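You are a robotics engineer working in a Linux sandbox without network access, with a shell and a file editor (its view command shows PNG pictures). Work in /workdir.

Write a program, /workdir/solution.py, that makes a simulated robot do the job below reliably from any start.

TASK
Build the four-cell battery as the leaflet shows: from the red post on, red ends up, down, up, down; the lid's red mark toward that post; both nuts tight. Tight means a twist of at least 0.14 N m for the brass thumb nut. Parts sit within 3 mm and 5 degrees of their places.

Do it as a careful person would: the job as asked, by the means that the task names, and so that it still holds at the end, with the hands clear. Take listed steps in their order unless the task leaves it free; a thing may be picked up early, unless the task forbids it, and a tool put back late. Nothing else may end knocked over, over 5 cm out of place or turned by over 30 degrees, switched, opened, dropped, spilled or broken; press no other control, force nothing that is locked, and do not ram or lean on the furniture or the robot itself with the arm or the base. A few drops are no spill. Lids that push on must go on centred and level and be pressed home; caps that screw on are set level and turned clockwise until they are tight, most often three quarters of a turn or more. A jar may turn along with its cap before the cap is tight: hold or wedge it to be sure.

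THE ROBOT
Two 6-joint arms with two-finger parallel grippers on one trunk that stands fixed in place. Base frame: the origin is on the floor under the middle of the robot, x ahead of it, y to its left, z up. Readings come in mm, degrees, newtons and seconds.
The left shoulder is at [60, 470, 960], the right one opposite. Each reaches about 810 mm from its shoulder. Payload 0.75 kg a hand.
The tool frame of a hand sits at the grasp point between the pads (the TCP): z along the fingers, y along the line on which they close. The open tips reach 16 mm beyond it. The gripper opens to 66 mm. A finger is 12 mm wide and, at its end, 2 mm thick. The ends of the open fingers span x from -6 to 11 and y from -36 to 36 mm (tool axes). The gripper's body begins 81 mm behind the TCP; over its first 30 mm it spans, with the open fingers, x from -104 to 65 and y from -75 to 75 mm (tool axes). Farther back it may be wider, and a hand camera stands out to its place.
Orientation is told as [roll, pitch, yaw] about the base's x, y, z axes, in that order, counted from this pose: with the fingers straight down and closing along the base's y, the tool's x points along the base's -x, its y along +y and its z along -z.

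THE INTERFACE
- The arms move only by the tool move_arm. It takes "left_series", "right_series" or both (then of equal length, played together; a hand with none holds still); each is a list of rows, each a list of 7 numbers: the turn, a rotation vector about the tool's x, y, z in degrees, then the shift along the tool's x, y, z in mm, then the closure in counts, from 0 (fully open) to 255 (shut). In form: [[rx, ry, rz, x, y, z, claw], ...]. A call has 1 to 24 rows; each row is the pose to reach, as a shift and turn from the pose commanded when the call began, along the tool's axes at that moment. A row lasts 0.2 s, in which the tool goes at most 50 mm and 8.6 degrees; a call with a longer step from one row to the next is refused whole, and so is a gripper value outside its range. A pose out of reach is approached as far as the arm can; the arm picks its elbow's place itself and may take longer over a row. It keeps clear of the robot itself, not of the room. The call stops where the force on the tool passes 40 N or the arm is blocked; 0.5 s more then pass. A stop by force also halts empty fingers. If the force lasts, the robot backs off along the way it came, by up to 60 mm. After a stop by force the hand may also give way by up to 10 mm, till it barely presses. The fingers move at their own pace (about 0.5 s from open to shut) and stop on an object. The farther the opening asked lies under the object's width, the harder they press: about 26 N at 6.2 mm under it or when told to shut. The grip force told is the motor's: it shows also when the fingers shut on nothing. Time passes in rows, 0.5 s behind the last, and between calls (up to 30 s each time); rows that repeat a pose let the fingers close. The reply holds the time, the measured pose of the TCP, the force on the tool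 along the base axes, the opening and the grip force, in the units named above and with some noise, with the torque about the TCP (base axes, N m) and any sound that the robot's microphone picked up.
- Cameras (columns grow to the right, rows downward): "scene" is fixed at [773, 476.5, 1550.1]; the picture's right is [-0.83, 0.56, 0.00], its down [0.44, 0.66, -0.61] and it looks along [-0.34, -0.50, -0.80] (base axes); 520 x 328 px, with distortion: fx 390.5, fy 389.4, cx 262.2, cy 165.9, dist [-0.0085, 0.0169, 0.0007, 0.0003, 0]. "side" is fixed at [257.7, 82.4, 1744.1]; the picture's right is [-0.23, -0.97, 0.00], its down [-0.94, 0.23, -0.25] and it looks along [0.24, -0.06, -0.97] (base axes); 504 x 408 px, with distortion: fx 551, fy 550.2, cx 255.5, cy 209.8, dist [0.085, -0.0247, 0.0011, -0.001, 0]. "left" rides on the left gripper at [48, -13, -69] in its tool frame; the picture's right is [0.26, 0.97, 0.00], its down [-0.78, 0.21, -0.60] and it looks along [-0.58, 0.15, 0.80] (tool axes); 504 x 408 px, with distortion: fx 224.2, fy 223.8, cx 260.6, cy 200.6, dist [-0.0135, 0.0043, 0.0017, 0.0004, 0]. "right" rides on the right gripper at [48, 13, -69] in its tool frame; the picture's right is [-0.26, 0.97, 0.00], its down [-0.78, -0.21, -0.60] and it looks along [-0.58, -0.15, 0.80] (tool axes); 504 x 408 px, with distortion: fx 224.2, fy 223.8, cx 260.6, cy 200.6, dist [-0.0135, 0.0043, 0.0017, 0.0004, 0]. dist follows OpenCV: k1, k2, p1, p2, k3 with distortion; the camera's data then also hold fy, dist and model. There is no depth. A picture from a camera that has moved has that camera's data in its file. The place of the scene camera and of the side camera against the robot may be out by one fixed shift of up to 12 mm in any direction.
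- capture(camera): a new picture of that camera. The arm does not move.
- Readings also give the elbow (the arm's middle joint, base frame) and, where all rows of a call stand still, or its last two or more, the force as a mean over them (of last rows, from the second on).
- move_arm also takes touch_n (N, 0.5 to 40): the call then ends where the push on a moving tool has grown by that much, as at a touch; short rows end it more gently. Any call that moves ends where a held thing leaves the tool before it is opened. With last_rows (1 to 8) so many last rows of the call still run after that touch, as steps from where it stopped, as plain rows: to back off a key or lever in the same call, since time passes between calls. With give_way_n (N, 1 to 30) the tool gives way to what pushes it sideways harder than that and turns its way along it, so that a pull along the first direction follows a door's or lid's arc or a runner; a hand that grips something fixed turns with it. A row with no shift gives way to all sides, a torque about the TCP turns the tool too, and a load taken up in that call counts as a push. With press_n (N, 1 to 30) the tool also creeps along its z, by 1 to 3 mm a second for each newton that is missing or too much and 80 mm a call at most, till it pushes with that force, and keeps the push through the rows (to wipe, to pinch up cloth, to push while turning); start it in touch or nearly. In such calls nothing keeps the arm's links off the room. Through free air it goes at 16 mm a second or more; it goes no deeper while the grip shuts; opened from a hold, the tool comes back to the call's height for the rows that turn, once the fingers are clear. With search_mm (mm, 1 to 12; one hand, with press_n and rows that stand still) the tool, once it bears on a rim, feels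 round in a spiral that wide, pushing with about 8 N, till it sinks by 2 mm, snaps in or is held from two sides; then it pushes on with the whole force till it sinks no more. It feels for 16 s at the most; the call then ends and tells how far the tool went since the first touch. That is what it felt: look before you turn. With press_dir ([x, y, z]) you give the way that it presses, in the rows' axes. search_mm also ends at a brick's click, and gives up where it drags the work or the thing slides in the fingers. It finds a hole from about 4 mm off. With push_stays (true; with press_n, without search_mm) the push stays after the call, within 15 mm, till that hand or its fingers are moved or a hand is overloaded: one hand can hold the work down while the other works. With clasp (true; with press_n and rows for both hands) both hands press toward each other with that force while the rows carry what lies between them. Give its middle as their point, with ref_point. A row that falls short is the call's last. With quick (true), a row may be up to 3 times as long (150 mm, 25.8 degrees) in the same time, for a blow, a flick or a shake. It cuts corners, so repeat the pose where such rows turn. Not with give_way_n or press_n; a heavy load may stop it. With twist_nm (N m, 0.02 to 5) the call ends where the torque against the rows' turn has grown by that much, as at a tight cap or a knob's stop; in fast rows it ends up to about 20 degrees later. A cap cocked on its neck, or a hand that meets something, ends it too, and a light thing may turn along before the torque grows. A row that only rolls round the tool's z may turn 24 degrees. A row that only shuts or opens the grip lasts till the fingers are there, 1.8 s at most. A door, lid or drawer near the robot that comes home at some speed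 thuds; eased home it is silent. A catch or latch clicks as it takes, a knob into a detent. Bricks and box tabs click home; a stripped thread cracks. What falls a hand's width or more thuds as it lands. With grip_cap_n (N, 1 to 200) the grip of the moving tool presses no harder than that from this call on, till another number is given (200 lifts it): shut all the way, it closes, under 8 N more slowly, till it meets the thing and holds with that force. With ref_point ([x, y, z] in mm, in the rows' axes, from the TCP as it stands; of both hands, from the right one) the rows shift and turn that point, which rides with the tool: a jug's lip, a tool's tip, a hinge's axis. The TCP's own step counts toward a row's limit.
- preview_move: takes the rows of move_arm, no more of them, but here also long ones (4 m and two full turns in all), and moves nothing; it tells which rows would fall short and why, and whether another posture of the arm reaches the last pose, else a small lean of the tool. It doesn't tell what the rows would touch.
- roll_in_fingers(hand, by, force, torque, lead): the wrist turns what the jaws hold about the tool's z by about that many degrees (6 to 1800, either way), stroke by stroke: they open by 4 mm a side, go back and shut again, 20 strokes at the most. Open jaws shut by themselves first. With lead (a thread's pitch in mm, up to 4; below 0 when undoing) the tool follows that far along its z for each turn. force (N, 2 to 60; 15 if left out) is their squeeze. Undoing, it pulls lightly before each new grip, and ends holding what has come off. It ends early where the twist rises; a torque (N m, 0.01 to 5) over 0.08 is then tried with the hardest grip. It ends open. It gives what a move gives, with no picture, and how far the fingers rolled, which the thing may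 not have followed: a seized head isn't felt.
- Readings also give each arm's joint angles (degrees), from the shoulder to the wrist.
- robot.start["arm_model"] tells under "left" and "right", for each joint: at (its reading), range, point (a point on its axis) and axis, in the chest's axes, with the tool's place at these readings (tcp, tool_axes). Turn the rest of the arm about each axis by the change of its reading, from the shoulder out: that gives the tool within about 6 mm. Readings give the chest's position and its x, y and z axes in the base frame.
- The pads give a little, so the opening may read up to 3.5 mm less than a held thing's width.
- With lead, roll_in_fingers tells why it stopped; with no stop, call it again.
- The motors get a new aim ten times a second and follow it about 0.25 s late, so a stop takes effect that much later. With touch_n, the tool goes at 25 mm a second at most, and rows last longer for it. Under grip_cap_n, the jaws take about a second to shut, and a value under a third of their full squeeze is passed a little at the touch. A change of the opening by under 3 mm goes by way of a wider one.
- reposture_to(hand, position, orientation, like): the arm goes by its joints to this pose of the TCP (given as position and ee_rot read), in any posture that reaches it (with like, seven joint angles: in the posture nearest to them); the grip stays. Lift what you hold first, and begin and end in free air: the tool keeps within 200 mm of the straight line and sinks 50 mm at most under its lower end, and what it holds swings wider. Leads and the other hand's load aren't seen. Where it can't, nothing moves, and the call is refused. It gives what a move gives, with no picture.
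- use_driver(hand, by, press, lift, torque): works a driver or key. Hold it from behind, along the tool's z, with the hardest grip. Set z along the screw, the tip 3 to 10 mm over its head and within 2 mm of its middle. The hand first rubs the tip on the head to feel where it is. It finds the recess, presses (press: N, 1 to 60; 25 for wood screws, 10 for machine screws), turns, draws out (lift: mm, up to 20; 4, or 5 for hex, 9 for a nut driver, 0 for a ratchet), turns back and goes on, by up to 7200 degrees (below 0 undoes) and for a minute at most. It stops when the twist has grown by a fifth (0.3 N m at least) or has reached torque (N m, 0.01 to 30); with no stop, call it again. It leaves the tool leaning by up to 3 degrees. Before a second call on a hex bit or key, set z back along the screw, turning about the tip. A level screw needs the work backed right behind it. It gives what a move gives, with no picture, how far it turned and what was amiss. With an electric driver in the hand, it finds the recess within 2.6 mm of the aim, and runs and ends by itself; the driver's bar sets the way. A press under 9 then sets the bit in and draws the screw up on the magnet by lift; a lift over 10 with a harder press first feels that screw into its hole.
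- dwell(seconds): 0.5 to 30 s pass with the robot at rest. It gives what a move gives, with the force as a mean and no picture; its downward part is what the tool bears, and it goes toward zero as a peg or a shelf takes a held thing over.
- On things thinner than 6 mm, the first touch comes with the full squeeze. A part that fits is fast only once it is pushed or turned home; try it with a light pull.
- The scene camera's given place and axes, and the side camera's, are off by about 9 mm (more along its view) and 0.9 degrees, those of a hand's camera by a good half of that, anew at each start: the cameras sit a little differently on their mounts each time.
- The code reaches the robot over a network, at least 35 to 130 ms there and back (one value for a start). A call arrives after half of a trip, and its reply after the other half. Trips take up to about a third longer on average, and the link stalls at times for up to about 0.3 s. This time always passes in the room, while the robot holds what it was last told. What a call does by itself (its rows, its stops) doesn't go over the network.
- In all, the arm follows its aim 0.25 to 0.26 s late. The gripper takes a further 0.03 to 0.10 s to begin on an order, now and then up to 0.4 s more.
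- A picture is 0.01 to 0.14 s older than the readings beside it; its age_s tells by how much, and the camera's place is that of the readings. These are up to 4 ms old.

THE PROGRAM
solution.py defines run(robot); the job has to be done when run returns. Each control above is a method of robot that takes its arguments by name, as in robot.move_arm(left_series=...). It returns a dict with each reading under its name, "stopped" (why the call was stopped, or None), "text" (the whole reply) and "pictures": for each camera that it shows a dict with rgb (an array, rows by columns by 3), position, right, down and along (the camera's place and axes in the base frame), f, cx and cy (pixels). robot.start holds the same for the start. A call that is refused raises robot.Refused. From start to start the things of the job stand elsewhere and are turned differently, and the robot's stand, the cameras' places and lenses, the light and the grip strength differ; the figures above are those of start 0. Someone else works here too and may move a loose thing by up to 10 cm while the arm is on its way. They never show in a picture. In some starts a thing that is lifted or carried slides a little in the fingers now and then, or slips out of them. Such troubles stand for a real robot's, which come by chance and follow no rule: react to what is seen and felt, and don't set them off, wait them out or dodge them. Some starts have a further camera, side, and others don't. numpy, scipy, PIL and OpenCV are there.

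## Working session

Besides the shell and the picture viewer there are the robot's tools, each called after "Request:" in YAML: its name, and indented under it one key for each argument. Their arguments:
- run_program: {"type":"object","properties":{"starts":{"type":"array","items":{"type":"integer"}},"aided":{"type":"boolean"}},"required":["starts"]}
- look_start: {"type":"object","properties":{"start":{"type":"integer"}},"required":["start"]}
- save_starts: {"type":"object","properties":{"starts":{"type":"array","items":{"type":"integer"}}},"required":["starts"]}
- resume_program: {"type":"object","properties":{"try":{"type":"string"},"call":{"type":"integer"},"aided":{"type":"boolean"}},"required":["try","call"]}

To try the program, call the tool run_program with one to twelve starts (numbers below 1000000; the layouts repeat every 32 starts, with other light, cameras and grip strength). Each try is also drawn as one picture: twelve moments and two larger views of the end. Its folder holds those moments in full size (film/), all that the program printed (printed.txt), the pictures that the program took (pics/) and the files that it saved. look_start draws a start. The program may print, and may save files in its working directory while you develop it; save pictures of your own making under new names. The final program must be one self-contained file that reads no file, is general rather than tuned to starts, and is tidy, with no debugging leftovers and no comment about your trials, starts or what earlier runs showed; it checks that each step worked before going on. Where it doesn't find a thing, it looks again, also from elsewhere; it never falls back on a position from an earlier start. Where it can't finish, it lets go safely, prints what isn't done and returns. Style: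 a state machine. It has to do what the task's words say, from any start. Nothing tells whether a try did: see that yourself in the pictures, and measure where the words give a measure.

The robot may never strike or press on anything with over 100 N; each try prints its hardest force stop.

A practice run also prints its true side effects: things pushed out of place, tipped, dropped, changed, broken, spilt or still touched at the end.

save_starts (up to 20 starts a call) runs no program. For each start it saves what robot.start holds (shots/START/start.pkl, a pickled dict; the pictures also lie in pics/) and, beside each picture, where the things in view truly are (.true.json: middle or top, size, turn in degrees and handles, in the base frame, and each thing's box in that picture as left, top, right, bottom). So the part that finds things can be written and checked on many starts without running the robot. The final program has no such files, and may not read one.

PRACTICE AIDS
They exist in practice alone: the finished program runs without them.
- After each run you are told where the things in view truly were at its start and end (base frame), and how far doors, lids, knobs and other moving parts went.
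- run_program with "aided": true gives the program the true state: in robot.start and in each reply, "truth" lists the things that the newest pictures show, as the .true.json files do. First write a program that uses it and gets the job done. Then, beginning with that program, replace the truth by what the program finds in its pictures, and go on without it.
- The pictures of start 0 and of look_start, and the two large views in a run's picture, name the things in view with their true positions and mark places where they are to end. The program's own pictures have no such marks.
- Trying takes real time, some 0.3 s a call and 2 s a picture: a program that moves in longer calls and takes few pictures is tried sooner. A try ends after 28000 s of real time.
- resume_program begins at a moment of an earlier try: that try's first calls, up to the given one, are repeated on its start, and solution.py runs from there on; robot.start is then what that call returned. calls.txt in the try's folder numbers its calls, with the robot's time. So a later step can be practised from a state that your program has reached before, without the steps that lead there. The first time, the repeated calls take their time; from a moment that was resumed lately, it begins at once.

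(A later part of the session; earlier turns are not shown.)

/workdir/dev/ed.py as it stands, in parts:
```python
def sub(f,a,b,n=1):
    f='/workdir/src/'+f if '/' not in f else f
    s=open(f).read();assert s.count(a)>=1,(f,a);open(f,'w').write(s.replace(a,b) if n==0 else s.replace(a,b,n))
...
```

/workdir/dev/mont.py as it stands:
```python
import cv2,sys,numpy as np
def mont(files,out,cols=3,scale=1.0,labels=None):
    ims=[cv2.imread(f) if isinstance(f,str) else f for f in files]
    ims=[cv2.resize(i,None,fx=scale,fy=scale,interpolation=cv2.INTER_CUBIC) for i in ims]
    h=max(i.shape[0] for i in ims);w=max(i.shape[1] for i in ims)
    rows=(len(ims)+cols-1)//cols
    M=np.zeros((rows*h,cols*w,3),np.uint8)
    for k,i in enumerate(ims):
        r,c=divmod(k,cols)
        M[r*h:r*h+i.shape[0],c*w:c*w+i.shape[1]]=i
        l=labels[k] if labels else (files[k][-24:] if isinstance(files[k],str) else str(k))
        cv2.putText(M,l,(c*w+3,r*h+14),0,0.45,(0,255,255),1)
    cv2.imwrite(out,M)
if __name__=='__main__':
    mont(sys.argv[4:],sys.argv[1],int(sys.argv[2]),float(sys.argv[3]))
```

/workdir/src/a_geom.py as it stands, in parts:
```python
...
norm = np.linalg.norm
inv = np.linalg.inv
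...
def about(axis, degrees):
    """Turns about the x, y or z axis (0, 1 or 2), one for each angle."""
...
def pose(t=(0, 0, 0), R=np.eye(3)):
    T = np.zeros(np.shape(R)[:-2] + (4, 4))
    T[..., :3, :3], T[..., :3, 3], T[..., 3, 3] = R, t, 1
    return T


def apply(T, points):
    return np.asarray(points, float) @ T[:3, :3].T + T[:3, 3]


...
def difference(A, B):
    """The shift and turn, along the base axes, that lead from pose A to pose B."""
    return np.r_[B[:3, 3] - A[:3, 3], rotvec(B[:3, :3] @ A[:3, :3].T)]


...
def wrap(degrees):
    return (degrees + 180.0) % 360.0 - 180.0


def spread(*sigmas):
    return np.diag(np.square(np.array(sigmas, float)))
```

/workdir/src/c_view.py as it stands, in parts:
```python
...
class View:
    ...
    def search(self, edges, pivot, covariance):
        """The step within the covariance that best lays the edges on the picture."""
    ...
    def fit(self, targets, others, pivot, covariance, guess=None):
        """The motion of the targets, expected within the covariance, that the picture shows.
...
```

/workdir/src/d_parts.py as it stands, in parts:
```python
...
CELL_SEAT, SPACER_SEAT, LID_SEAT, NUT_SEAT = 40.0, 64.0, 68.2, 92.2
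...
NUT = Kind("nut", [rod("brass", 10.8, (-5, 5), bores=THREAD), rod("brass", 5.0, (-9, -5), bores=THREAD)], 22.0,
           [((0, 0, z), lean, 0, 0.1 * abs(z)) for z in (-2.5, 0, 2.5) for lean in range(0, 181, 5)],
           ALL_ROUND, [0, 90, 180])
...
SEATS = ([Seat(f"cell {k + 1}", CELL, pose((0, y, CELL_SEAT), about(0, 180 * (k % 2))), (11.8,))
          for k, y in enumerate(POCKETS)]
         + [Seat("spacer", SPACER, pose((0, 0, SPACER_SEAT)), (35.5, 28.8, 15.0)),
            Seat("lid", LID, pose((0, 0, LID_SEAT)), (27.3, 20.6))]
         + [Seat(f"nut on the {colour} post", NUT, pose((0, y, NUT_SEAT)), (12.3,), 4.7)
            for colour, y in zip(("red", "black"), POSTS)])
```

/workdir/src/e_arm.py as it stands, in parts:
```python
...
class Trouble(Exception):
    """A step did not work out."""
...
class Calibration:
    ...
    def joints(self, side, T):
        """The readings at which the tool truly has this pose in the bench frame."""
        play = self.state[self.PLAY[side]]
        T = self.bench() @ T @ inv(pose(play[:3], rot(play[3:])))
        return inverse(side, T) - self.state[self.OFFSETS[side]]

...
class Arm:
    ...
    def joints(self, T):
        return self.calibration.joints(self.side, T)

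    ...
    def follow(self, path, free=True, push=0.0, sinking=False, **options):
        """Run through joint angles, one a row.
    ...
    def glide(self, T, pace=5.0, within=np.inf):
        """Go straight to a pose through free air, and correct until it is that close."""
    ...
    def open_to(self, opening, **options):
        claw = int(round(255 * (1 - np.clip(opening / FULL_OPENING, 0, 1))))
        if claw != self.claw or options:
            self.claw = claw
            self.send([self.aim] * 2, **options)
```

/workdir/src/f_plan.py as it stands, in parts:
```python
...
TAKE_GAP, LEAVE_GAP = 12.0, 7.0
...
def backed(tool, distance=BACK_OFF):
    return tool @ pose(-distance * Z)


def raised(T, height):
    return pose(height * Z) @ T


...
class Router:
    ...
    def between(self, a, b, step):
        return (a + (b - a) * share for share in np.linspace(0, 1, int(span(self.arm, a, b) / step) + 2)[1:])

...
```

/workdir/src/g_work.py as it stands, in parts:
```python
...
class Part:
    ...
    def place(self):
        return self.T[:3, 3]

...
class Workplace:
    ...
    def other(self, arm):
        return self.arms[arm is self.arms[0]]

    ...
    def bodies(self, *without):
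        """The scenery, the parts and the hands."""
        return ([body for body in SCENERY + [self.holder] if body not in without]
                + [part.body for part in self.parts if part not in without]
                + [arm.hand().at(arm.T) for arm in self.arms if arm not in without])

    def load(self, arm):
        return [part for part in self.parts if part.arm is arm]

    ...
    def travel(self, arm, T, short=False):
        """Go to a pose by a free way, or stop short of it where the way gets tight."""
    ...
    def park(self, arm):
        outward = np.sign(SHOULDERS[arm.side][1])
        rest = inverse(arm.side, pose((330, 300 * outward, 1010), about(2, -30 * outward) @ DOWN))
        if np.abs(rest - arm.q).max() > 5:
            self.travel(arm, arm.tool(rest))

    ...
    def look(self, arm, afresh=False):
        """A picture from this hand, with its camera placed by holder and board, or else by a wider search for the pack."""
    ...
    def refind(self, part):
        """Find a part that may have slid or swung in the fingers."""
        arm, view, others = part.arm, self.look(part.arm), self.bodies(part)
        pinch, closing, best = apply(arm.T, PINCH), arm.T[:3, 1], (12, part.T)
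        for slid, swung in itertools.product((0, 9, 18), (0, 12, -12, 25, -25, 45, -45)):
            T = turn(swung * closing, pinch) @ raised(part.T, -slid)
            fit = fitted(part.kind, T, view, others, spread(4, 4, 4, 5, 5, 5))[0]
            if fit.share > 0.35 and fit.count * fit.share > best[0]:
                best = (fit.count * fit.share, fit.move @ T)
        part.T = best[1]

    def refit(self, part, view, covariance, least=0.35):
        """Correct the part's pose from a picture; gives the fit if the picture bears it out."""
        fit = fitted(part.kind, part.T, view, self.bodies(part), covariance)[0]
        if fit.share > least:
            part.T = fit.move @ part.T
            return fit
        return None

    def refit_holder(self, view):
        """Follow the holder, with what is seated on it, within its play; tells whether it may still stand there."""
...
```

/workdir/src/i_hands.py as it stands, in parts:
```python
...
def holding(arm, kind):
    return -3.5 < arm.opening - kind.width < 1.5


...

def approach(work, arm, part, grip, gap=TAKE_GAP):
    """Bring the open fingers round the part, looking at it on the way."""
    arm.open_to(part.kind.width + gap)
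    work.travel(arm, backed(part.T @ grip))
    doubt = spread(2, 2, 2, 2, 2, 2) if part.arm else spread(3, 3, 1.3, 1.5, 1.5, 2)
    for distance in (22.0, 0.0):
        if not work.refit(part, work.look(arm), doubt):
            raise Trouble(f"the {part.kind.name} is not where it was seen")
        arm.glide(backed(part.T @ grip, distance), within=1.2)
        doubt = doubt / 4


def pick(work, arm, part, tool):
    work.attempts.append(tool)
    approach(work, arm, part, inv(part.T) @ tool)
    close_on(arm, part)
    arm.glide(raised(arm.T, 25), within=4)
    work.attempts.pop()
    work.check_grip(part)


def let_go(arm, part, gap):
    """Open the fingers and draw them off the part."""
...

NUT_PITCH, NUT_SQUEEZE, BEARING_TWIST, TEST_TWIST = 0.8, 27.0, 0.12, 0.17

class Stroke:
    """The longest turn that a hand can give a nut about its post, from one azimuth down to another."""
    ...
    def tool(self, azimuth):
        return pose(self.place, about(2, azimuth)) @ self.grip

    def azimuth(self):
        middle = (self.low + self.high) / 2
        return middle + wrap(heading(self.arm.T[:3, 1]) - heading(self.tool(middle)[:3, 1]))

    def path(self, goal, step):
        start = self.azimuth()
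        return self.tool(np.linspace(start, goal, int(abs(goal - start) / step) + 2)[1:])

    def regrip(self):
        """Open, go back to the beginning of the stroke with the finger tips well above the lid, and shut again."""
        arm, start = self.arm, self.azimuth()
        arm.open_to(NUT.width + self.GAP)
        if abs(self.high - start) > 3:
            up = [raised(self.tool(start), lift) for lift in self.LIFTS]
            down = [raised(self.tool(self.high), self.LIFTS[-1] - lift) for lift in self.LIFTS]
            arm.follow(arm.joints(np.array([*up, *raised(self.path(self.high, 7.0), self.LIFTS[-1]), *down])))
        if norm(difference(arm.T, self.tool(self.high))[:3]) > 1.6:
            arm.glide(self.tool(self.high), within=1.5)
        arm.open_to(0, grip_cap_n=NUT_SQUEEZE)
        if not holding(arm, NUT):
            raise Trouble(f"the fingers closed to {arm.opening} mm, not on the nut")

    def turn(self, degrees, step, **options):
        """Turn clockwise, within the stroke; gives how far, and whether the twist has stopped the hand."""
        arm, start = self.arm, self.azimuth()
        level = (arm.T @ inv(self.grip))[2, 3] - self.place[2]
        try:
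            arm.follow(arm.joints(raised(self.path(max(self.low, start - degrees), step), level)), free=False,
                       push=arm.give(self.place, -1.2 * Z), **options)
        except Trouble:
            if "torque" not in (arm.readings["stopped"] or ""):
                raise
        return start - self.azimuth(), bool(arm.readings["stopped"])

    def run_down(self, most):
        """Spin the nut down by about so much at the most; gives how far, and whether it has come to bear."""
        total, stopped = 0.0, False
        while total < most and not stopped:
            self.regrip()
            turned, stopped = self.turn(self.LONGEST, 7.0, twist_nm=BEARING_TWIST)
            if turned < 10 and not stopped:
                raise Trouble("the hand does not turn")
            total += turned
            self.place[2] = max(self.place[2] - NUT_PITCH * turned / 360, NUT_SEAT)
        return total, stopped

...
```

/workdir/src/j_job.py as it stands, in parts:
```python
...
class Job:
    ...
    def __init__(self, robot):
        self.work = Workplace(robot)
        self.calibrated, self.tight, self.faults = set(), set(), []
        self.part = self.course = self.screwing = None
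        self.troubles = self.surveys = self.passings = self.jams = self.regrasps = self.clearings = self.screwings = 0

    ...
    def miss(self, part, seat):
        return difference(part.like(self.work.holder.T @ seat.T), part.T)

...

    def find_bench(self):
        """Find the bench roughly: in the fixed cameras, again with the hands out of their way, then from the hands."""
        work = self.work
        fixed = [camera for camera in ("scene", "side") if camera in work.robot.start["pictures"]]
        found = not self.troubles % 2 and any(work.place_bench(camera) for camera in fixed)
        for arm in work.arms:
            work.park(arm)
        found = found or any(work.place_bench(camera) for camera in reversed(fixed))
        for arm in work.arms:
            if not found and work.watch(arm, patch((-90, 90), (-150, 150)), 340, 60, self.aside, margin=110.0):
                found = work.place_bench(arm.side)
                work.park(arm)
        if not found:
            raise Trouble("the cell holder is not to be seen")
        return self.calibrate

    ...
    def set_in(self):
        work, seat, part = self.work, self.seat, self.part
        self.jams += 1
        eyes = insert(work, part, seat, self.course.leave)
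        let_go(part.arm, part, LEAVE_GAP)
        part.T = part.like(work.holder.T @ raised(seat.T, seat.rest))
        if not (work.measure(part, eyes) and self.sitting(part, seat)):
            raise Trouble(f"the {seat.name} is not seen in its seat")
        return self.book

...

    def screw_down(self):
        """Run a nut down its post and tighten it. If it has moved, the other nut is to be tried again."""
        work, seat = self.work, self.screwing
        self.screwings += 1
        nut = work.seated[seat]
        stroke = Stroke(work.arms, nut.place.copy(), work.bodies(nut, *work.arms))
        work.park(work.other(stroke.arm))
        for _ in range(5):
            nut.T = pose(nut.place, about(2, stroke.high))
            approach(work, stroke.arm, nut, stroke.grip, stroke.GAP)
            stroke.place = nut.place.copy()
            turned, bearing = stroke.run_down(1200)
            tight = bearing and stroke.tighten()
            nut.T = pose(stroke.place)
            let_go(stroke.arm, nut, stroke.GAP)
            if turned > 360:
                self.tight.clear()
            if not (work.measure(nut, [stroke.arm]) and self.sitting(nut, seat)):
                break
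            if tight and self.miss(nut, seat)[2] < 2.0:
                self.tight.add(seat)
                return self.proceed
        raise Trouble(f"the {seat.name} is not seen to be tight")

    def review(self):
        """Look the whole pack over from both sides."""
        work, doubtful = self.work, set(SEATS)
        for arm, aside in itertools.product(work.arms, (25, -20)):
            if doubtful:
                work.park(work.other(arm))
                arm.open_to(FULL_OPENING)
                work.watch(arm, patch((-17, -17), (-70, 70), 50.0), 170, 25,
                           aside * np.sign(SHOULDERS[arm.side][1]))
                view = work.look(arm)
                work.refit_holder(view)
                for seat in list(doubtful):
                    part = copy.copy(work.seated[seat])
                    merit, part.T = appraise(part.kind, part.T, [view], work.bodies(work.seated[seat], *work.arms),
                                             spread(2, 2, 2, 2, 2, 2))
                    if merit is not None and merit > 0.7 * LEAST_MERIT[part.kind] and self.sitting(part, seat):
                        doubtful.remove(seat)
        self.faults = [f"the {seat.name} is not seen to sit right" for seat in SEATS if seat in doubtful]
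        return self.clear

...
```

```bash
cd /workdir/dev; export OMP_NUM_THREADS=1; python3 - <<'E'
from ed import *
sub('g_work.py','''            if fit.share > 0.35 and fit.count * fit.share > best[0]:
                best = (fit.count * fit.share, fit.move @ T)
''','''            between = not part.kind.round or norm(apply(inv(fit.move @ T), pinch)[:2]) < 7
            if between and fit.share > 0.35 and fit.count * fit.share > best[0]:
                best = (fit.count * fit.share, fit.move @ T)
''')
between('i_hands.py','def approach(','def pick(','''def approach(work, arm, part, grip, gap=TAKE_GAP):
    """Bring the open fingers round the part, looking at it on the way; one that is seated need not show well."""
    arm.open_to(part.kind.width + gap)
    work.travel(arm, backed(part.T @ grip))
    seated = part in work.seated.values()
    doubt = spread(*([2] * 6 if part.arm else (2, 2, 0.8, 0.5, 0.5, 2) if seated else (3, 3, 1.3, 1.5, 1.5, 2)))
    for distance in (22.0, 0.0):
        if not (work.refit(part, work.look(arm), doubt) or seated):
            raise Trouble(f"the {part.kind.name} is not where it was seen")
        arm.glide(backed(part.T @ grip, distance), within=1.2)
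        doubt = doubt / 4


''')
between('i_hands.py','    def regrip(self):','    def turn(self','''    def regrip(self, skip=0.0):
        """Open, go back to about the beginning of the stroke with the finger tips well above the lid, and shut again."""
        arm, start, goal = self.arm, self.azimuth(), self.high - min(skip, (self.high - self.low) / 3)
        arm.open_to(NUT.width + self.GAP)
        if abs(goal - start) > 3:
            up = [raised(self.tool(start), lift) for lift in self.LIFTS]
            down = [raised(self.tool(goal), self.LIFTS[-1] - lift) for lift in self.LIFTS]
            arm.follow(arm.joints(np.array([*up, *raised(self.path(goal, 7.0), self.LIFTS[-1]), *down])))
        if norm(difference(arm.T, self.tool(goal))[:3]) > 1.6:
            arm.glide(self.tool(goal), within=1.5)
        arm.open_to(0, grip_cap_n=NUT_SQUEEZE)
        if not holding(arm, NUT):
            raise Trouble(f"the fingers closed to {arm.opening} mm, not on the nut")

''')
between('i_hands.py','    def run_down(self, most):',None,'''    def run_down(self):
        """Spin the nut down by one stroke; gives how far, and whether it has come to bear."""
        self.regrip()
        turned, stopped = self.turn(self.LONGEST, 7.0, twist_nm=BEARING_TWIST)
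        if turned < 10 and not stopped:
            raise Trouble("the hand does not turn")
        self.place[2] -= NUT_PITCH * turned / 360
        return turned, stopped

    def tighten(self):
        """Twist the nut until the pads slip, and test it; tells whether it has stood the test's twist twice."""
        passed = 0
        for test in range(7):
            if test % 3 < 2:
                self.regrip()
                self.turn(35, 3.5)
            self.regrip(11.0 * (test % 3))
            passed += self.turn(40, 3.5, twist_nm=TEST_TWIST)[1]
            if passed == 2:
                return True
        return False


''')
sub('i_hands.py','NUT_PITCH, NUT_SQUEEZE, BEARING_TWIST, TEST_TWIST = 0.8, 27.0, 0.12, 0.17','NUT_PITCH, NUT_SQUEEZE, BEARING_TWIST, TEST_TWIST = 0.8, 27.0, 0.12, 0.17')
between('j_job.py','    def screw_down(self):','    def review(self):','''    def screw_down(self):
        """Run a nut down its post, with a fresh look every few turns, and tighten it once it bears on the lid."""
        work, seat = self.work, self.screwing
        self.screwings += 1
        nut = work.seated[seat]
        stroke = Stroke(work.arms, nut.place.copy(), work.bodies(nut, *work.arms))
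        work.park(work.other(stroke.arm))
        for _ in range(4):
            nut.T = pose((work.holder.T @ raised(seat.T, self.thread_left(seat)))[:3, 3], about(2, stroke.high))
            approach(work, stroke.arm, nut, stroke.grip, stroke.GAP)
            stroke.place, bearing, enough = nut.place.copy(), False, self.wound[seat] + 1200
            while not bearing and self.wound[seat] < enough:
                turned, bearing = stroke.run_down()
                self.wound[seat] += turned
            tight = bearing and stroke.tighten()
            nut.T = pose(stroke.place)
            let_go(stroke.arm, nut, stroke.GAP)
            view = work.look(stroke.arm)
            if not work.refit_holder(view):
                raise Trouble("the pack does not stand as it did")
            seen_down = work.refit(nut, view, spread(2, 2, 2, 3, 3, 3)) and self.miss(nut, seat)[2] < 1.5
            if tight and (self.thread_left(seat) < 0.5 or seen_down):
                self.tight.add(seat)
                return self.proceed
        raise Trouble(f"the {seat.name} does not come tight")

''')
sub('j_job.py','''    def find_bench(self):''','''    def thread_left(self, seat):
        """How high a nut still is over the lid, by the turns that it has been given."""
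        return max(seat.rest - NUT_PITCH * self.wound[seat] / 360, 0.0)

    def find_bench(self):''')
sub('j_job.py','''        self.calibrated, self.tight, self.faults = set(), set(), []
''','''        self.calibrated, self.tight, self.faults, self.wound = set(), set(), [], dict.fromkeys(SEATS, 0.0)
''')
sub('j_job.py','''        self.jams += 1
        eyes''','''        self.jams += 1
        self.wound[seat] = 0.0
        eyes''')
E
sed -n '/def run_down/,/return turned/p' ../src/i_hands.py; cat ../src/f_plan.py
```

```text
    def run_down(self):
        """Spin the nut down by one stroke; gives how far, and whether it has come to bear."""
        self.regrip()
        turned, stopped = self.turn(self.LONGEST, 7.0, twist_nm=BEARING_TWIST)
        if turned < 10 and not stopped:
            raise Trouble("the hand does not turn")
        self.place[2] -= NUT_PITCH * turned / 360
        return turned, stopped
# ----------------------------------------------------------------------------
# Planning: how to hold a part, where two hands meet, and the ways between.
# ----------------------------------------------------------------------------
BACK_OFF = 45.0
TAKE_GAP, LEAVE_GAP = 12.0, 7.0
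WAY_MARGIN = 16.0
CHANCE = np.random.default_rng(0)


def backed(tool, distance=BACK_OFF):
    return tool @ pose(-distance * Z)


def raised(T, height):
    return pose(height * Z) @ T


def alike(a, b, within=21):
    """Whether two tool poses pinch much the same spot from much the same side."""
    return norm(apply(a, PINCH) - apply(b, PINCH)) + 40 * norm(a[:3, :3] - b[:3, :3]) < within


def crowding(gap, least):
    """The cost of passing this close to something."""
    return 3.0 * np.exp(-(gap - least) / 1.5) if gap > least else np.inf


class Site:
    """A pose of a part at which a hand is to take or leave it, with what stands about and the tool poses to shun."""

    def __init__(self, kind, T, obstacles, gap, rise, least, shunned=()):
        self.kind, self.T, self.rise, self.least, self.shunned = kind, T, rise, least, shunned
        self.opening = kind.width + gap
        self.obstacles, self.itself = Cluster(obstacles), Cluster([kind.body.at(T)])

    def strains(self, arm, grips):
        """For each grip and each like turn of the part: the tool's pose and the arm's strain."""
        tools = self.T @ self.kind.turns @ grips[:, None]
        stations = (tools, raised(tools, self.rise), backed(tools))
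        return tools, np.max([strain(arm.joints(T)) for T in stations], axis=0)

    def cost(self, arm, tool):
        hand = hand_cluster(arm.side, self.opening)
        cost = crowding(hand.clearance(tool, self.obstacles, 8), self.least)
        if cost < np.inf and hand.clearance(tool, self.itself, 2) > 1:
            others = (backed(tool, 15), backed(tool, 30), backed(tool), raised(tool, self.rise / 2))
            gap = min([hand.clearance(T, self.obstacles, 8) for T in others]
                      + [hand_cluster(arm.side, self.kind.width).clearance(tool, self.obstacles, 8)])
            return max(cost, crowding(gap, self.least)) + 2.5 * sum(alike(tool, T, 30) for T in self.shunned)
        return np.inf

    def best(self, arm, grip, bound=np.inf):
        """The cost and the tool's pose of the best way to be here with this grip."""
        tools, strains = (a[0] for a in self.strains(arm, grip[None]))
        best = (np.inf, None)
        for k in np.argsort(strains):
            if strains[k] >= min(best[0], bound):
                break
            cost = strains[k] + self.cost(arm, tools[k])
            if cost < best[0]:
                best = (cost, tools[k])
        return best


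def ranked(arm, sites, count):
    """The best unlike grips that suit all the sites, as (cost, grip, the tool's pose at the first site)."""
    kind = sites[0].kind
    bounds = kind.flaws + sum(site.strains(arm, kind.grips)[1].min(1) for site in sites)
    found = []
    for k in np.argsort(bounds):
        grip, limit = kind.grips[k], found[-1][0] if len(found) == count else 20.0
        if bounds[k] >= limit:
            break
        limit = min([limit] + [option[0] - 0.1 for option in found if alike(option[1], grip)])
        cost, tools = kind.flaws[k], []
        for site in sites:
            if max(cost, bounds[k]) < limit:
                extra, tool = site.best(arm, grip, limit - cost)
                cost, tools = cost + extra, tools + [tool]
        if len(tools) == len(sites) and cost < limit:
            found = [option for option in found if not alike(option[1], grip)] + [(cost, grip, tools[0])]
            found = sorted(found, key=lambda option: option[0])[:count]
    return found


ATTITUDES = Rotation.random(1500, random_state=1).as_matrix()


def meeting(kind, giver, given, taker, taken, obstacles):
    """Where the giver best holds out a part for the taker: (cost, the giver's pose, the taker's grip)."""
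    holding = hand_cluster(giver.side, kind.width + LEAVE_GAP)
    taking = hand_cluster(taker.side, kind.width + TAKE_GAP)
    spots = np.array([(x, y, z) for x in (-50, -90) for y in (-130, 0, 130) for z in (80, 120, 170)], float)
    risks = (spots[:, 2] - 80) / 60 + (-50 - spots[:, 0]) / 30
    parts = pose(spots[:, None], np.broadcast_to(ATTITUDES, (len(spots), *ATTITUDES.shape)))
    costs = risks[:, None] + np.maximum(*(strain(giver.joints(T)) for T in (parts @ given, backed(parts @ given))))
    parts, costs = parts[costs < 5], costs[costs < 5]
    best = (np.inf, None, None)
    for grip in kind.turns[::4 if kind.round else 1] @ taken:
        ways = [inv(backed(given, a)) @ backed(grip, b) for a, b in ((0, 0), (0, 20), (20, 0))]
        apart = crowding(min(taking.clearance(T, holding, 14) for T in ways) / 2, 2.5)
        if apart == np.inf:
            continue
        totals = apart + costs + np.maximum(*(strain(taker.joints(T)) for T in (parts @ grip, backed(parts @ grip))))
        for k in np.argsort(totals)[:60]:
            if totals[k] >= best[0]:
                break
            tests = [(holding, parts[k] @ given), (taking, parts[k] @ grip), (kind.cluster, parts[k]),
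                     (holding, backed(parts[k] @ given)), (taking, backed(parts[k] @ grip))]
            if all(cluster.clearance(T, obstacles, WAY_MARGIN) >= WAY_MARGIN for cluster, T in tests):
                best = (totals[k], parts[k] @ given, grip)
    return best


def resting_spots(kind, obstacles):
    """Poses in which a part would lie flat and free, on the board or on the table before it."""
    things, spots = Cluster([body for body in obstacles if body not in (TABLE, BOARD)] + [FRAME]), []
    for x, y, tilt in itertools.product((-107, -62, -25, 20), range(-245, 246, 35), kind.tilts):
        low, high = (-125, -89) if x < -85 else (-82, 62)
        for yaw in range(0, 360, 360 if kind.round and tilt != 90 else 30):
            T = settled(kind, about(2, yaw) @ about(0, tilt), np.array([x, y, 0.0]), np.array([x, y, 500.0]))
            points = apply(T, kind.body.points)
            if low < points[:, 0].min() and points[:, 0].max() < high and np.abs(points[:, 1]).max() < 288:
                spots += [T] if kind.cluster.clearance(T, things, 18) >= 18 else []
    return spots


class Course:
    """The ways to bring a part to a site: in one hand, passed to the other and perhaps back, or laid down between."""

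    PASSING = 3.0

    def __init__(self, arms, leave, obstacles):
        self.arms, self.leave, self.kind = arms, leave, leave.kind
        self.bodies, self.obstacles = obstacles, Cluster(obstacles)
        self.finals = {arm: ranked(arm, [leave], 6) for arm in arms}

    def onward(self, arm, grip, passes, bound=np.inf):
        """The cost from this grip on, and the next passing as (the giver's pose, the taker's grip)."""
        taker = self.arms[arm is self.arms[0]]
        best = (self.leave.best(arm, grip, bound)[0], None)
        options = [option[:2] for option in self.finals[taker]] if passes else []
        if passes > 1:
            between = np.argsort(self.kind.flaws + CHANCE.uniform(0, 3, len(self.kind.flaws)))
            options += [(None, self.kind.grips[k]) for k in between[:24]]
        for rest, taken in options:
            if rest is None and best[0] < np.inf:
                break
            if self.PASSING + (rest or 0) + 1 < min(best[0], bound):
                cost, held_out, taken = meeting(self.kind, arm, grip, taker, taken, self.obstacles)
                if cost < np.inf:
                    cost += self.PASSING + (self.onward(taker, taken, 1)[0] if rest is None else rest)
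                    best = min(best, (cost, (held_out, taken)), key=lambda option: option[0])
        return best

    def resting(self, arm, grip):
        """Where best to lay the part down from this grip, to take it anew: (cost, the tool's pose)."""
        kind, best = self.kind, (np.inf, None)
        spots = resting_spots(kind, self.bodies)
        strains = np.array([strain(arm.joints(T @ kind.turns[::4 if kind.round else 1] @ grip)).min() for T in spots])
        risks, tried = np.array([1.5 * (T[0, 3] < -85) + 4.0 * (T[2, 3] > 20) for T in spots]), 0
        for k in np.argsort(strains + risks + CHANCE.uniform(0, 2, len(spots)))[:np.isfinite(strains).sum()]:
            site = Site(kind, spots[k], self.bodies, TAKE_GAP, 25, 0.3)
            cost, tool = site.best(arm, grip, 6.0)
            if tool is not None:
                tried += 1
                onward = [option[0] for taker in self.arms for option in ranked(taker, [site, self.leave], 1)]
                cost += risks[k] + min(onward, default=20.0)
                best = min(best, (cost, tool), key=lambda option: option[0])
            if best[0] < 3 + tried / 3 or tried > 30:
                break
        return best

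    def takings(self, take):
        return sorted(((option, arm) for arm in self.arms for option in ranked(arm, [take], 10)),
                      key=lambda pair: pair[0][0])

    def start(self, take):
        """The arm that best takes the part up and its tool's pose there, or None."""
        best = (np.inf, None)
        for arm in self.arms:
            for cost, _, tool in ranked(arm, [take, self.leave], 1) if self.finals[arm] else []:
                best = min(best, (cost, (arm, tool)), key=lambda option: option[0])
        least = min([option[0] for options in self.finals.values() for option in options], default=np.inf)
        if least + self.PASSING + 1 < best[0]:
            options = self.takings(take)
            for passes in (1, 2):
                for (cost, grip, tool), arm in options:
                    if cost + least + passes * self.PASSING + 2 < best[0] and (passes == 1 or best[1] is None):
                        cost += self.onward(arm, grip, passes, best[0] - cost)[0]
                        best = min(best, (cost, (arm, tool)), key=lambda option: option[0])
        return best[1] or self.start_to_rest(take)

    def start_to_rest(self, take):
        """The same for a part that is to be laid down elsewhere first."""
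        best = (np.inf, None)
        for (cost, grip, tool), arm in self.takings(take)[:6]:
            if best[0] > 20:
                best = min(best, (cost + self.resting(arm, grip)[0], (arm, tool)), key=lambda option: option[0])
        return best[1]


def span(arm, a, b):
    """About how far the hand's outer points travel between two postures."""
    step = difference(forward(arm.side, a), forward(arm.side, b))
    return norm(step[:3]) + 2.0 * norm(step[3:]) + 0.5 * np.abs(b - a).max()


class Router:
    """Ways on which a hand with its load keeps clear of the obstacles, and above whatever lies about."""

    SHIFTS = [(0, 0, 0), (0, 0, 18), (-18, 0, 8), (18, 0, 8), (0, 18, 8), (0, -18, 8), (0, 0, 40), (-25, 0, 30),
              (0, 0, 75), (-35, 0, 75), (-20, 0, 120), (-70, 0, 180)]
    LOWEST = 34.0

    def __init__(self, arm, load, obstacles):
        self.arm, self.load, self.obstacles = arm, Cluster(load), Cluster(obstacles)

    def gap(self, q):
        return self.load.clearance(self.arm.tool(q), self.obstacles, WAY_MARGIN + min(stand_room(q), 0))

    def free(self, q):
        return apply(self.arm.tool(q), self.load.points)[:, 2].min() > self.LOWEST and self.gap(q) > WAY_MARGIN - 1.5

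    def moved(self, q, shift):
        return np.clip(self.arm.joints(pose(shift) @ self.arm.tool(q)), JOINT_LOW, JOINT_HIGH) if any(shift) else q

    def between(self, a, b, step):
        return (a + (b - a) * share for share in np.linspace(0, 1, int(span(self.arm, a, b) / step) + 2)[1:])

    def exits(self, q):
        """Free postures, the nearest first, to which the way from q gets no tighter than it is there."""
        room, back = min(self.gap(q), 12.0) - 1.0, -self.arm.tool(q)[:3, 2]
        for shift in sorted(self.SHIFTS + [25 * back, 60 * back], key=norm):
            out = self.moved(q, shift)
            if self.free(out) and all(self.gap(step) > room for step in self.between(q, out, 10)):
                yield out

    def way(self, start, goal):
        """The postures at the corners of a way, or None if there is none."""
        outs, ins = list(self.exits(start)), list(self.exits(goal))
        ways = [[start, a, b, goal] for a in outs for b in ins]
        ways += [[start, a, self.moved((a + b) / 2, shift), b, goal]
                 for a in outs[::4] for b in ins[::4] for shift in self.SHIFTS[-4:] + [(-160, 0, 100)]]
        for way in sorted(ways, key=lambda way: sum(span(self.arm, a, b) for a, b in zip(way, way[1:]))):
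            if all(self.free(q) for a, b in zip(way[1:], way[2:-1]) for q in self.between(a, b, 14)):
                return way
        return None


def paced(arm, way, pace):
    """Rows along a way: they gather speed, and slow down toward each corner."""
    rows = []
    for a, b in zip(way, way[1:]):
        if a is not b:
            count = int(span(arm, a, b) / pace) + 3
            share = np.arange(1, count + 1) / count
            rows += list(a + (b - a) * (0.5 * share + 0.25 * (1 - np.cos(np.pi * share)))[:, None])
    return rows


def vantages(arm, target, distance, elevation, azimuth):
    """Costs and tool poses from which the hand's camera has the target in the clear, the best first."""
    grid = np.meshgrid(np.arange(0, 360, 15), np.arange(15, 86, 10), np.arange(0, 360, 20), (1.0, 1.25, 1.6))
    around, up, roll, stretch = (a.ravel() for a in grid)
    looking = about(2, around) @ about(1, -90 - up) @ about(2, roll)
    eyes = target - looking[..., 2] * (distance * stretch)[:, None]
    tools = pose(eyes, looking @ about(0, -24)) @ inv(arm.calibration.mount(arm.side))
    q = arm.joints(tools)
    costs = strain(q) + ((up - elevation) / 20) ** 2 + 3 * (stretch - 1) + np.abs(q - arm.q).max(1) / 200
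    costs += (wrap(around - azimuth) / 45) ** 2
    order = np.argsort(costs)[:np.isfinite(costs).sum()]
    return zip(costs[order], tools[order])
```

```bash
cd /workdir/dev; export OMP_NUM_THREADS=1; python3 - <<'E'
from ed import *
sub('i_hands.py','self.place[2] -= NUT_PITCH * turned / 360','self.place[2] = max(self.place[2] - NUT_PITCH * turned / 360, NUT_SEAT)')
E
cat s3.py; cat > s8.py <<'E'
"""true yaw of the red nut from the end of its own screwing to the end of the run"""
from lib import *
import re
for d in sorted(glob.glob('/workdir/runs/03[45]_*')):
    L=pickle.load(open(d+'/log.pkl','rb'));out=open(d+'/out.txt').read()
    a=int(re.search(r'#inspect c(\d+) t\d+ nut on the black',out).group(1));H=[t for t in L[0][2]['truth'] if t['name']=='cell holder'][0]['centre']
    ys=[]
    for n in range(a,len(L)):
        for t in L[n][2].get('truth') or []:
            if t['name']=='brass thumb nut' and t['centre'][2]>845 and abs(t['centre'][0]-H[0])<8 and 55<t['centre'][1]-H[1]<67:
                if not ys or abs(wrap(ys[-1][1]-t['yaw']))>1.5: ys.append((n,t['yaw']))
    print(d[-7:],ys[:12])
E
python3 s8.py
```

```text
from lib import *
for run in sys.argv[1:]:
    L=pickle.load(open(f'/workdir/runs/{run}/log.pkl','rb'));print(run)
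    out=[];prev=None
    for n,(name,kw,r) in enumerate(L):
        t=r.get('truth') or []
        nuts=sorted([x for x in t if x['name']=='brass thumb nut' and x['centre'][2]>840],key=lambda x:-x['centre'][1])
        h='left' if 'left_series' in kw else 'right'
        if prev is not None and len(prev)==len(nuts) and name=='move_arm' and len(kw[h+'_series'])>6 and 18<r[h+'_opening']<23:
            d=[round(wrap(a['yaw']-b['yaw'])) for a,b in zip(prev,nuts)]
            if nuts and nuts[0]['centre'][2]<851 and abs(np.array(kw[h+'_series'])[-1,:3]).max()>15: out.append(f"{'/'.join(map(str,d))}{'S' if r['stopped'] else ''}")
        if nuts: prev=nuts
    print(' ',' '.join(out))
start10 [(747, 44.0), (972, 42.0)]
start28 [(540, -56.0), (761, -58.0)]
_start3 [(515, -84.0), (691, -87.0), (704, -89.0)]
start32 [(728, -94.0), (1121, -96.0), (1134, -130.0)]
start34 [(552, 112.0), (975, 110.0), (999, 108.0)]
start36 [(506, 124.0), (817, 103.0), (829, 89.0)]
start37 [(577, 10.0), (790, -12.0), (826, -14.0)]
start39 [(573, 7.0)]
start43 [(600, -73.0)]
start45 [(556, 111.0), (737, 109.0), (756, 107.0), (819, 105.0), (845, 103.0), (866, 101.0), (887, 99.0), (943, 97.0), (969, 95.0), (1002, 93.0), (1049, 91.0)]
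start47 [(498, -48.0), (682, -50.0)]
start48 [(605, 47.0), (799, 49.0)]
start49 [(559, -9.0), (777, -11.0), (797, -13.0)]
start50 [(820, -21.0), (1071, -25.0), (1082, -27.0), (1095, -29.0)]
start59 [(650, -156.0), (825, -158.0), (830, -165.0), (845, -169.0)]
```

```bash
cd /workdir/dev; export OMP_NUM_THREADS=1; cat > s9.py <<'E'
from lib import *
for run in sys.argv[1:]:
    L=pickle.load(open(f'/workdir/runs/{run}/log.pkl','rb'));print(run)
    H=[t for t in L[0][2]['truth'] if t['name']=='cell holder'][0]['centre'];prev={};out=[]
    for n,(name,kw,r) in enumerate(L):
        nuts={int(t['centre'][1]>H[1]):t for t in r.get('truth') or [] if t['name']=='brass thumb nut' and t['centre'][2]>845 and abs(t['centre'][0]-H[0])<8}
        h='left' if 'left_series' in kw else 'right'
        if name=='move_arm' and 18<r[h+'_opening']<23 and abs(np.array(kw[h+'_series'])[-1,:3]).max()>15 and len(kw[h+'_series'])>6:
            k=int(r[h+'_position'][1]>H[1])
            if k in nuts and k in prev and nuts[k]['centre'][2]<850.5:
                d=round(wrap(prev[k]['yaw']-nuts[k]['yaw']));tw=kw.get('twist_nm')
                if not(tw==.12 and not r['stopped']): out.append(f"{'br'[k]}{ {None:'slip',.12:'run',.17:'test'}[tw]}{d}{'S' if r['stopped'] else ''}")
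        prev.update(nuts)
    print(' ',' '.join(out))
E
python3 s9.py 035_start32 035_start36 035_start37 035_start59 035_start39 035_start47 035_start50 034_start3 034_start10 034_start28| cut -c1-1100
```

```text
035_start32
  rrun27S rslip23 rtest1 rslip1 rtest0S rslip1 rtest-1S brun10S bslip11 btest1S bslip0 btest1S bslip1 btest1 bslip0 btest0 bslip1 btest1 bslip0 btest0S bslip1 btest1 bslip0 btest0S brun-1S bslip0 btest1S bslip0 btest1 bslip0 btest1S bslip1 btest0 bslip1 btest0 bslip1 btest0S bslip0 btest0S rrun0S rslip1 rtest0S rslip34 rtest-1S brun0S bslip1 btest1 bslip0 btest1 bslip1 btest1 bslip0 btest1 bslip1 btest0S bslip0 btest0S
035_start36
  rrun72S rslip23 rtest0S rslip0 rtest0S brun109S bslip15 btest0S bslip26 btest0 bslip0 btest1 bslip0 btest0S bslip1 btest-1S bslip1 btest0S bslip0 btest0S bslip1 btest0 brun-1S bslip0 btest1S bslip0 btest0S bslip0 btest0S bslip1 btest0S bslip0 btest0S bslip0 btest1S bslip0 btest0S bslip0 btest0S rrun0S rslip21 rtest0S rslip14 rtest-1S
035_start37
  rrun83S rslip6 rtest9 rslip4 rtest1S rslip1 rtest31 rslip0 rtest0S rslip0 rtest0S brun141S bslip18 btest0S bslip1 btest3 bslip6 btest0S bslip1 btest-1S rrun-1S rslip23 rtest0S rslip0 rtest1 rslip0 rtest0 rslip0 rtest1S rslip1 rtest-1S rslip1 rtest0 rslip0 rtest0S rslip1 rtest-1S
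035_start59
  rrun119S rslip13 rtest17S rslip0 rtest35 rslip30 rtest3S rslip31 rtest0S brun14S bslip20 btest1S bslip2 btest0S rrun-1S rslip2 rtest7 rslip0 rtest0S rslip4 rtest0S
035_start39
  rrun42S rslip18 rtest5 rslip8 rtest0S rslip1 rtest2 rslip1 rtest0S rslip1 rtest0S brun4S bslip29 btest0S bslip0 btest2 bslip0 btest1 bslip1 btest0S bslip1 btest-1S rrun0S rslip1 rtest-1S rslip0 rtest0S
035_start47
  rrun25S rslip5 rtest4S rslip8 rtest0S rslip2 rtest0S brun77S bslip29 btest0S bslip1 btest0S rrun0S rslip2 rtest1S rslip1 rtest0S
035_start50
  rrun9S rslip13 rtest-1S rslip3 rtest0S rslip0 brun15S bslip14 btest4 bslip4 btest1 bslip0 btest0S bslip1 btest0S rrun0S rslip1 rtest3 rslip1 rtest1 rslip0 rtest1 rslip1 rtest0S rslip1 rtest0S
034_start3
  rrun113S rslip4 rtest0S rslip0 rtest0S brun8S bslip23 btest0S bslip1 btest1S rrun0S rslip1 rtest2S rslip1 rtest2 rslip1 rtest-1S rslip1 rtest0S
034_start10
  rrun29S rslip25 rtest2S rslip1 rtest-1S rslip1 rtest2 rslip1 rtest0S rslip1 rtest0S rslip0 rslip0 brun2S bslip7 btest3S bslip20 btest-1S rrun0S rslip1 rtest0S rslip1 rtest0S
034_start28
  rrun124S rslip6 rtest6S rslip14 rtest1 rslip1 rtest0S rslip1 rtest0S brun87S bslip19 btest0S bslip1 btest1 bslip0 btest0S bslip1 btest0S rrun0S rslip1 rtest0 rslip1 rtest0S rslip1 rtest0S
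```

```bash
cd /workdir; ls -t dev | head -100 | tr '\n' ' '; ls; grep -l "roll_in_fingers\|twist_nm" dev/*.py; ls runs/035_start59; for r in runs/01[2-7]* runs/02[0-9]*; do echo "== $r: $(grep -il 'twist\|torque' $r/*.txt | tr '\n' ' ')"; done
```

```text
s9.py s8.py n7.py n6.py n5.py l1.py lib.py n4.py n3.py n2.py n1.py views.py c5.py replay.py tr2.py s7.py s6.py s5.py s4.py s3.py s2.py tr1.py p2.py p5.py p4.py c7.py c6.py c4.py c3.py c2.py c1.py k3.py w4.py w3.py trunk.pkl w2.py w1.py dump.py k2.py rp.py k1.py j3.py p3.py fake.py j2.py recorder.py z0.py j1.py d9.py d8.py ed.py d3.py d7.py d6.py d5.py d4.py d2.py d1.py s1.py b1.py _cp.py cp.py y3.py y0.py _cp3.py _cp2.py n0.py mkcp.py t23.py see.py t25.py t24.py t22.py t21.py t20.py t19.py y2.py t18.py t17.py y1.py p1.py t16.py t15.py x3.py t14.py x2b.py t13.py x2.py t12.py x1.py x0.py build.py t11.py layouts.py t10.py t9.py fr2.py t8.py t7.py poses.pkl NOTES.md
dev
pics
runs
shots
solution.py
src
start0
dev/fake.py
dev/s6.py
dev/s9.py
calls.txt
cps.pkl
film
film.png
log.pkl
out.txt
pics
printed.txt
solution.py
== runs/012_start1: 
== runs/013_start1: 
== runs/014_start1: 
== runs/015_start1: 
== runs/016_start1: 
== runs/017_start1: 
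== runs/020_start9: 
== runs/021_start9: 
== runs/022_start9: 
== runs/023_start9: 
== runs/024_start9: runs/024_start9/out.txt 
== runs/025_start9: runs/025_start9/out.txt 
== runs/026_start9: 
== runs/027_start1: 
== runs/027_start19: 
== runs/027_start24: 
== runs/027_start6: 
== runs/028_start1: 
== runs/029_start1: runs/029_start1/out.txt 
```

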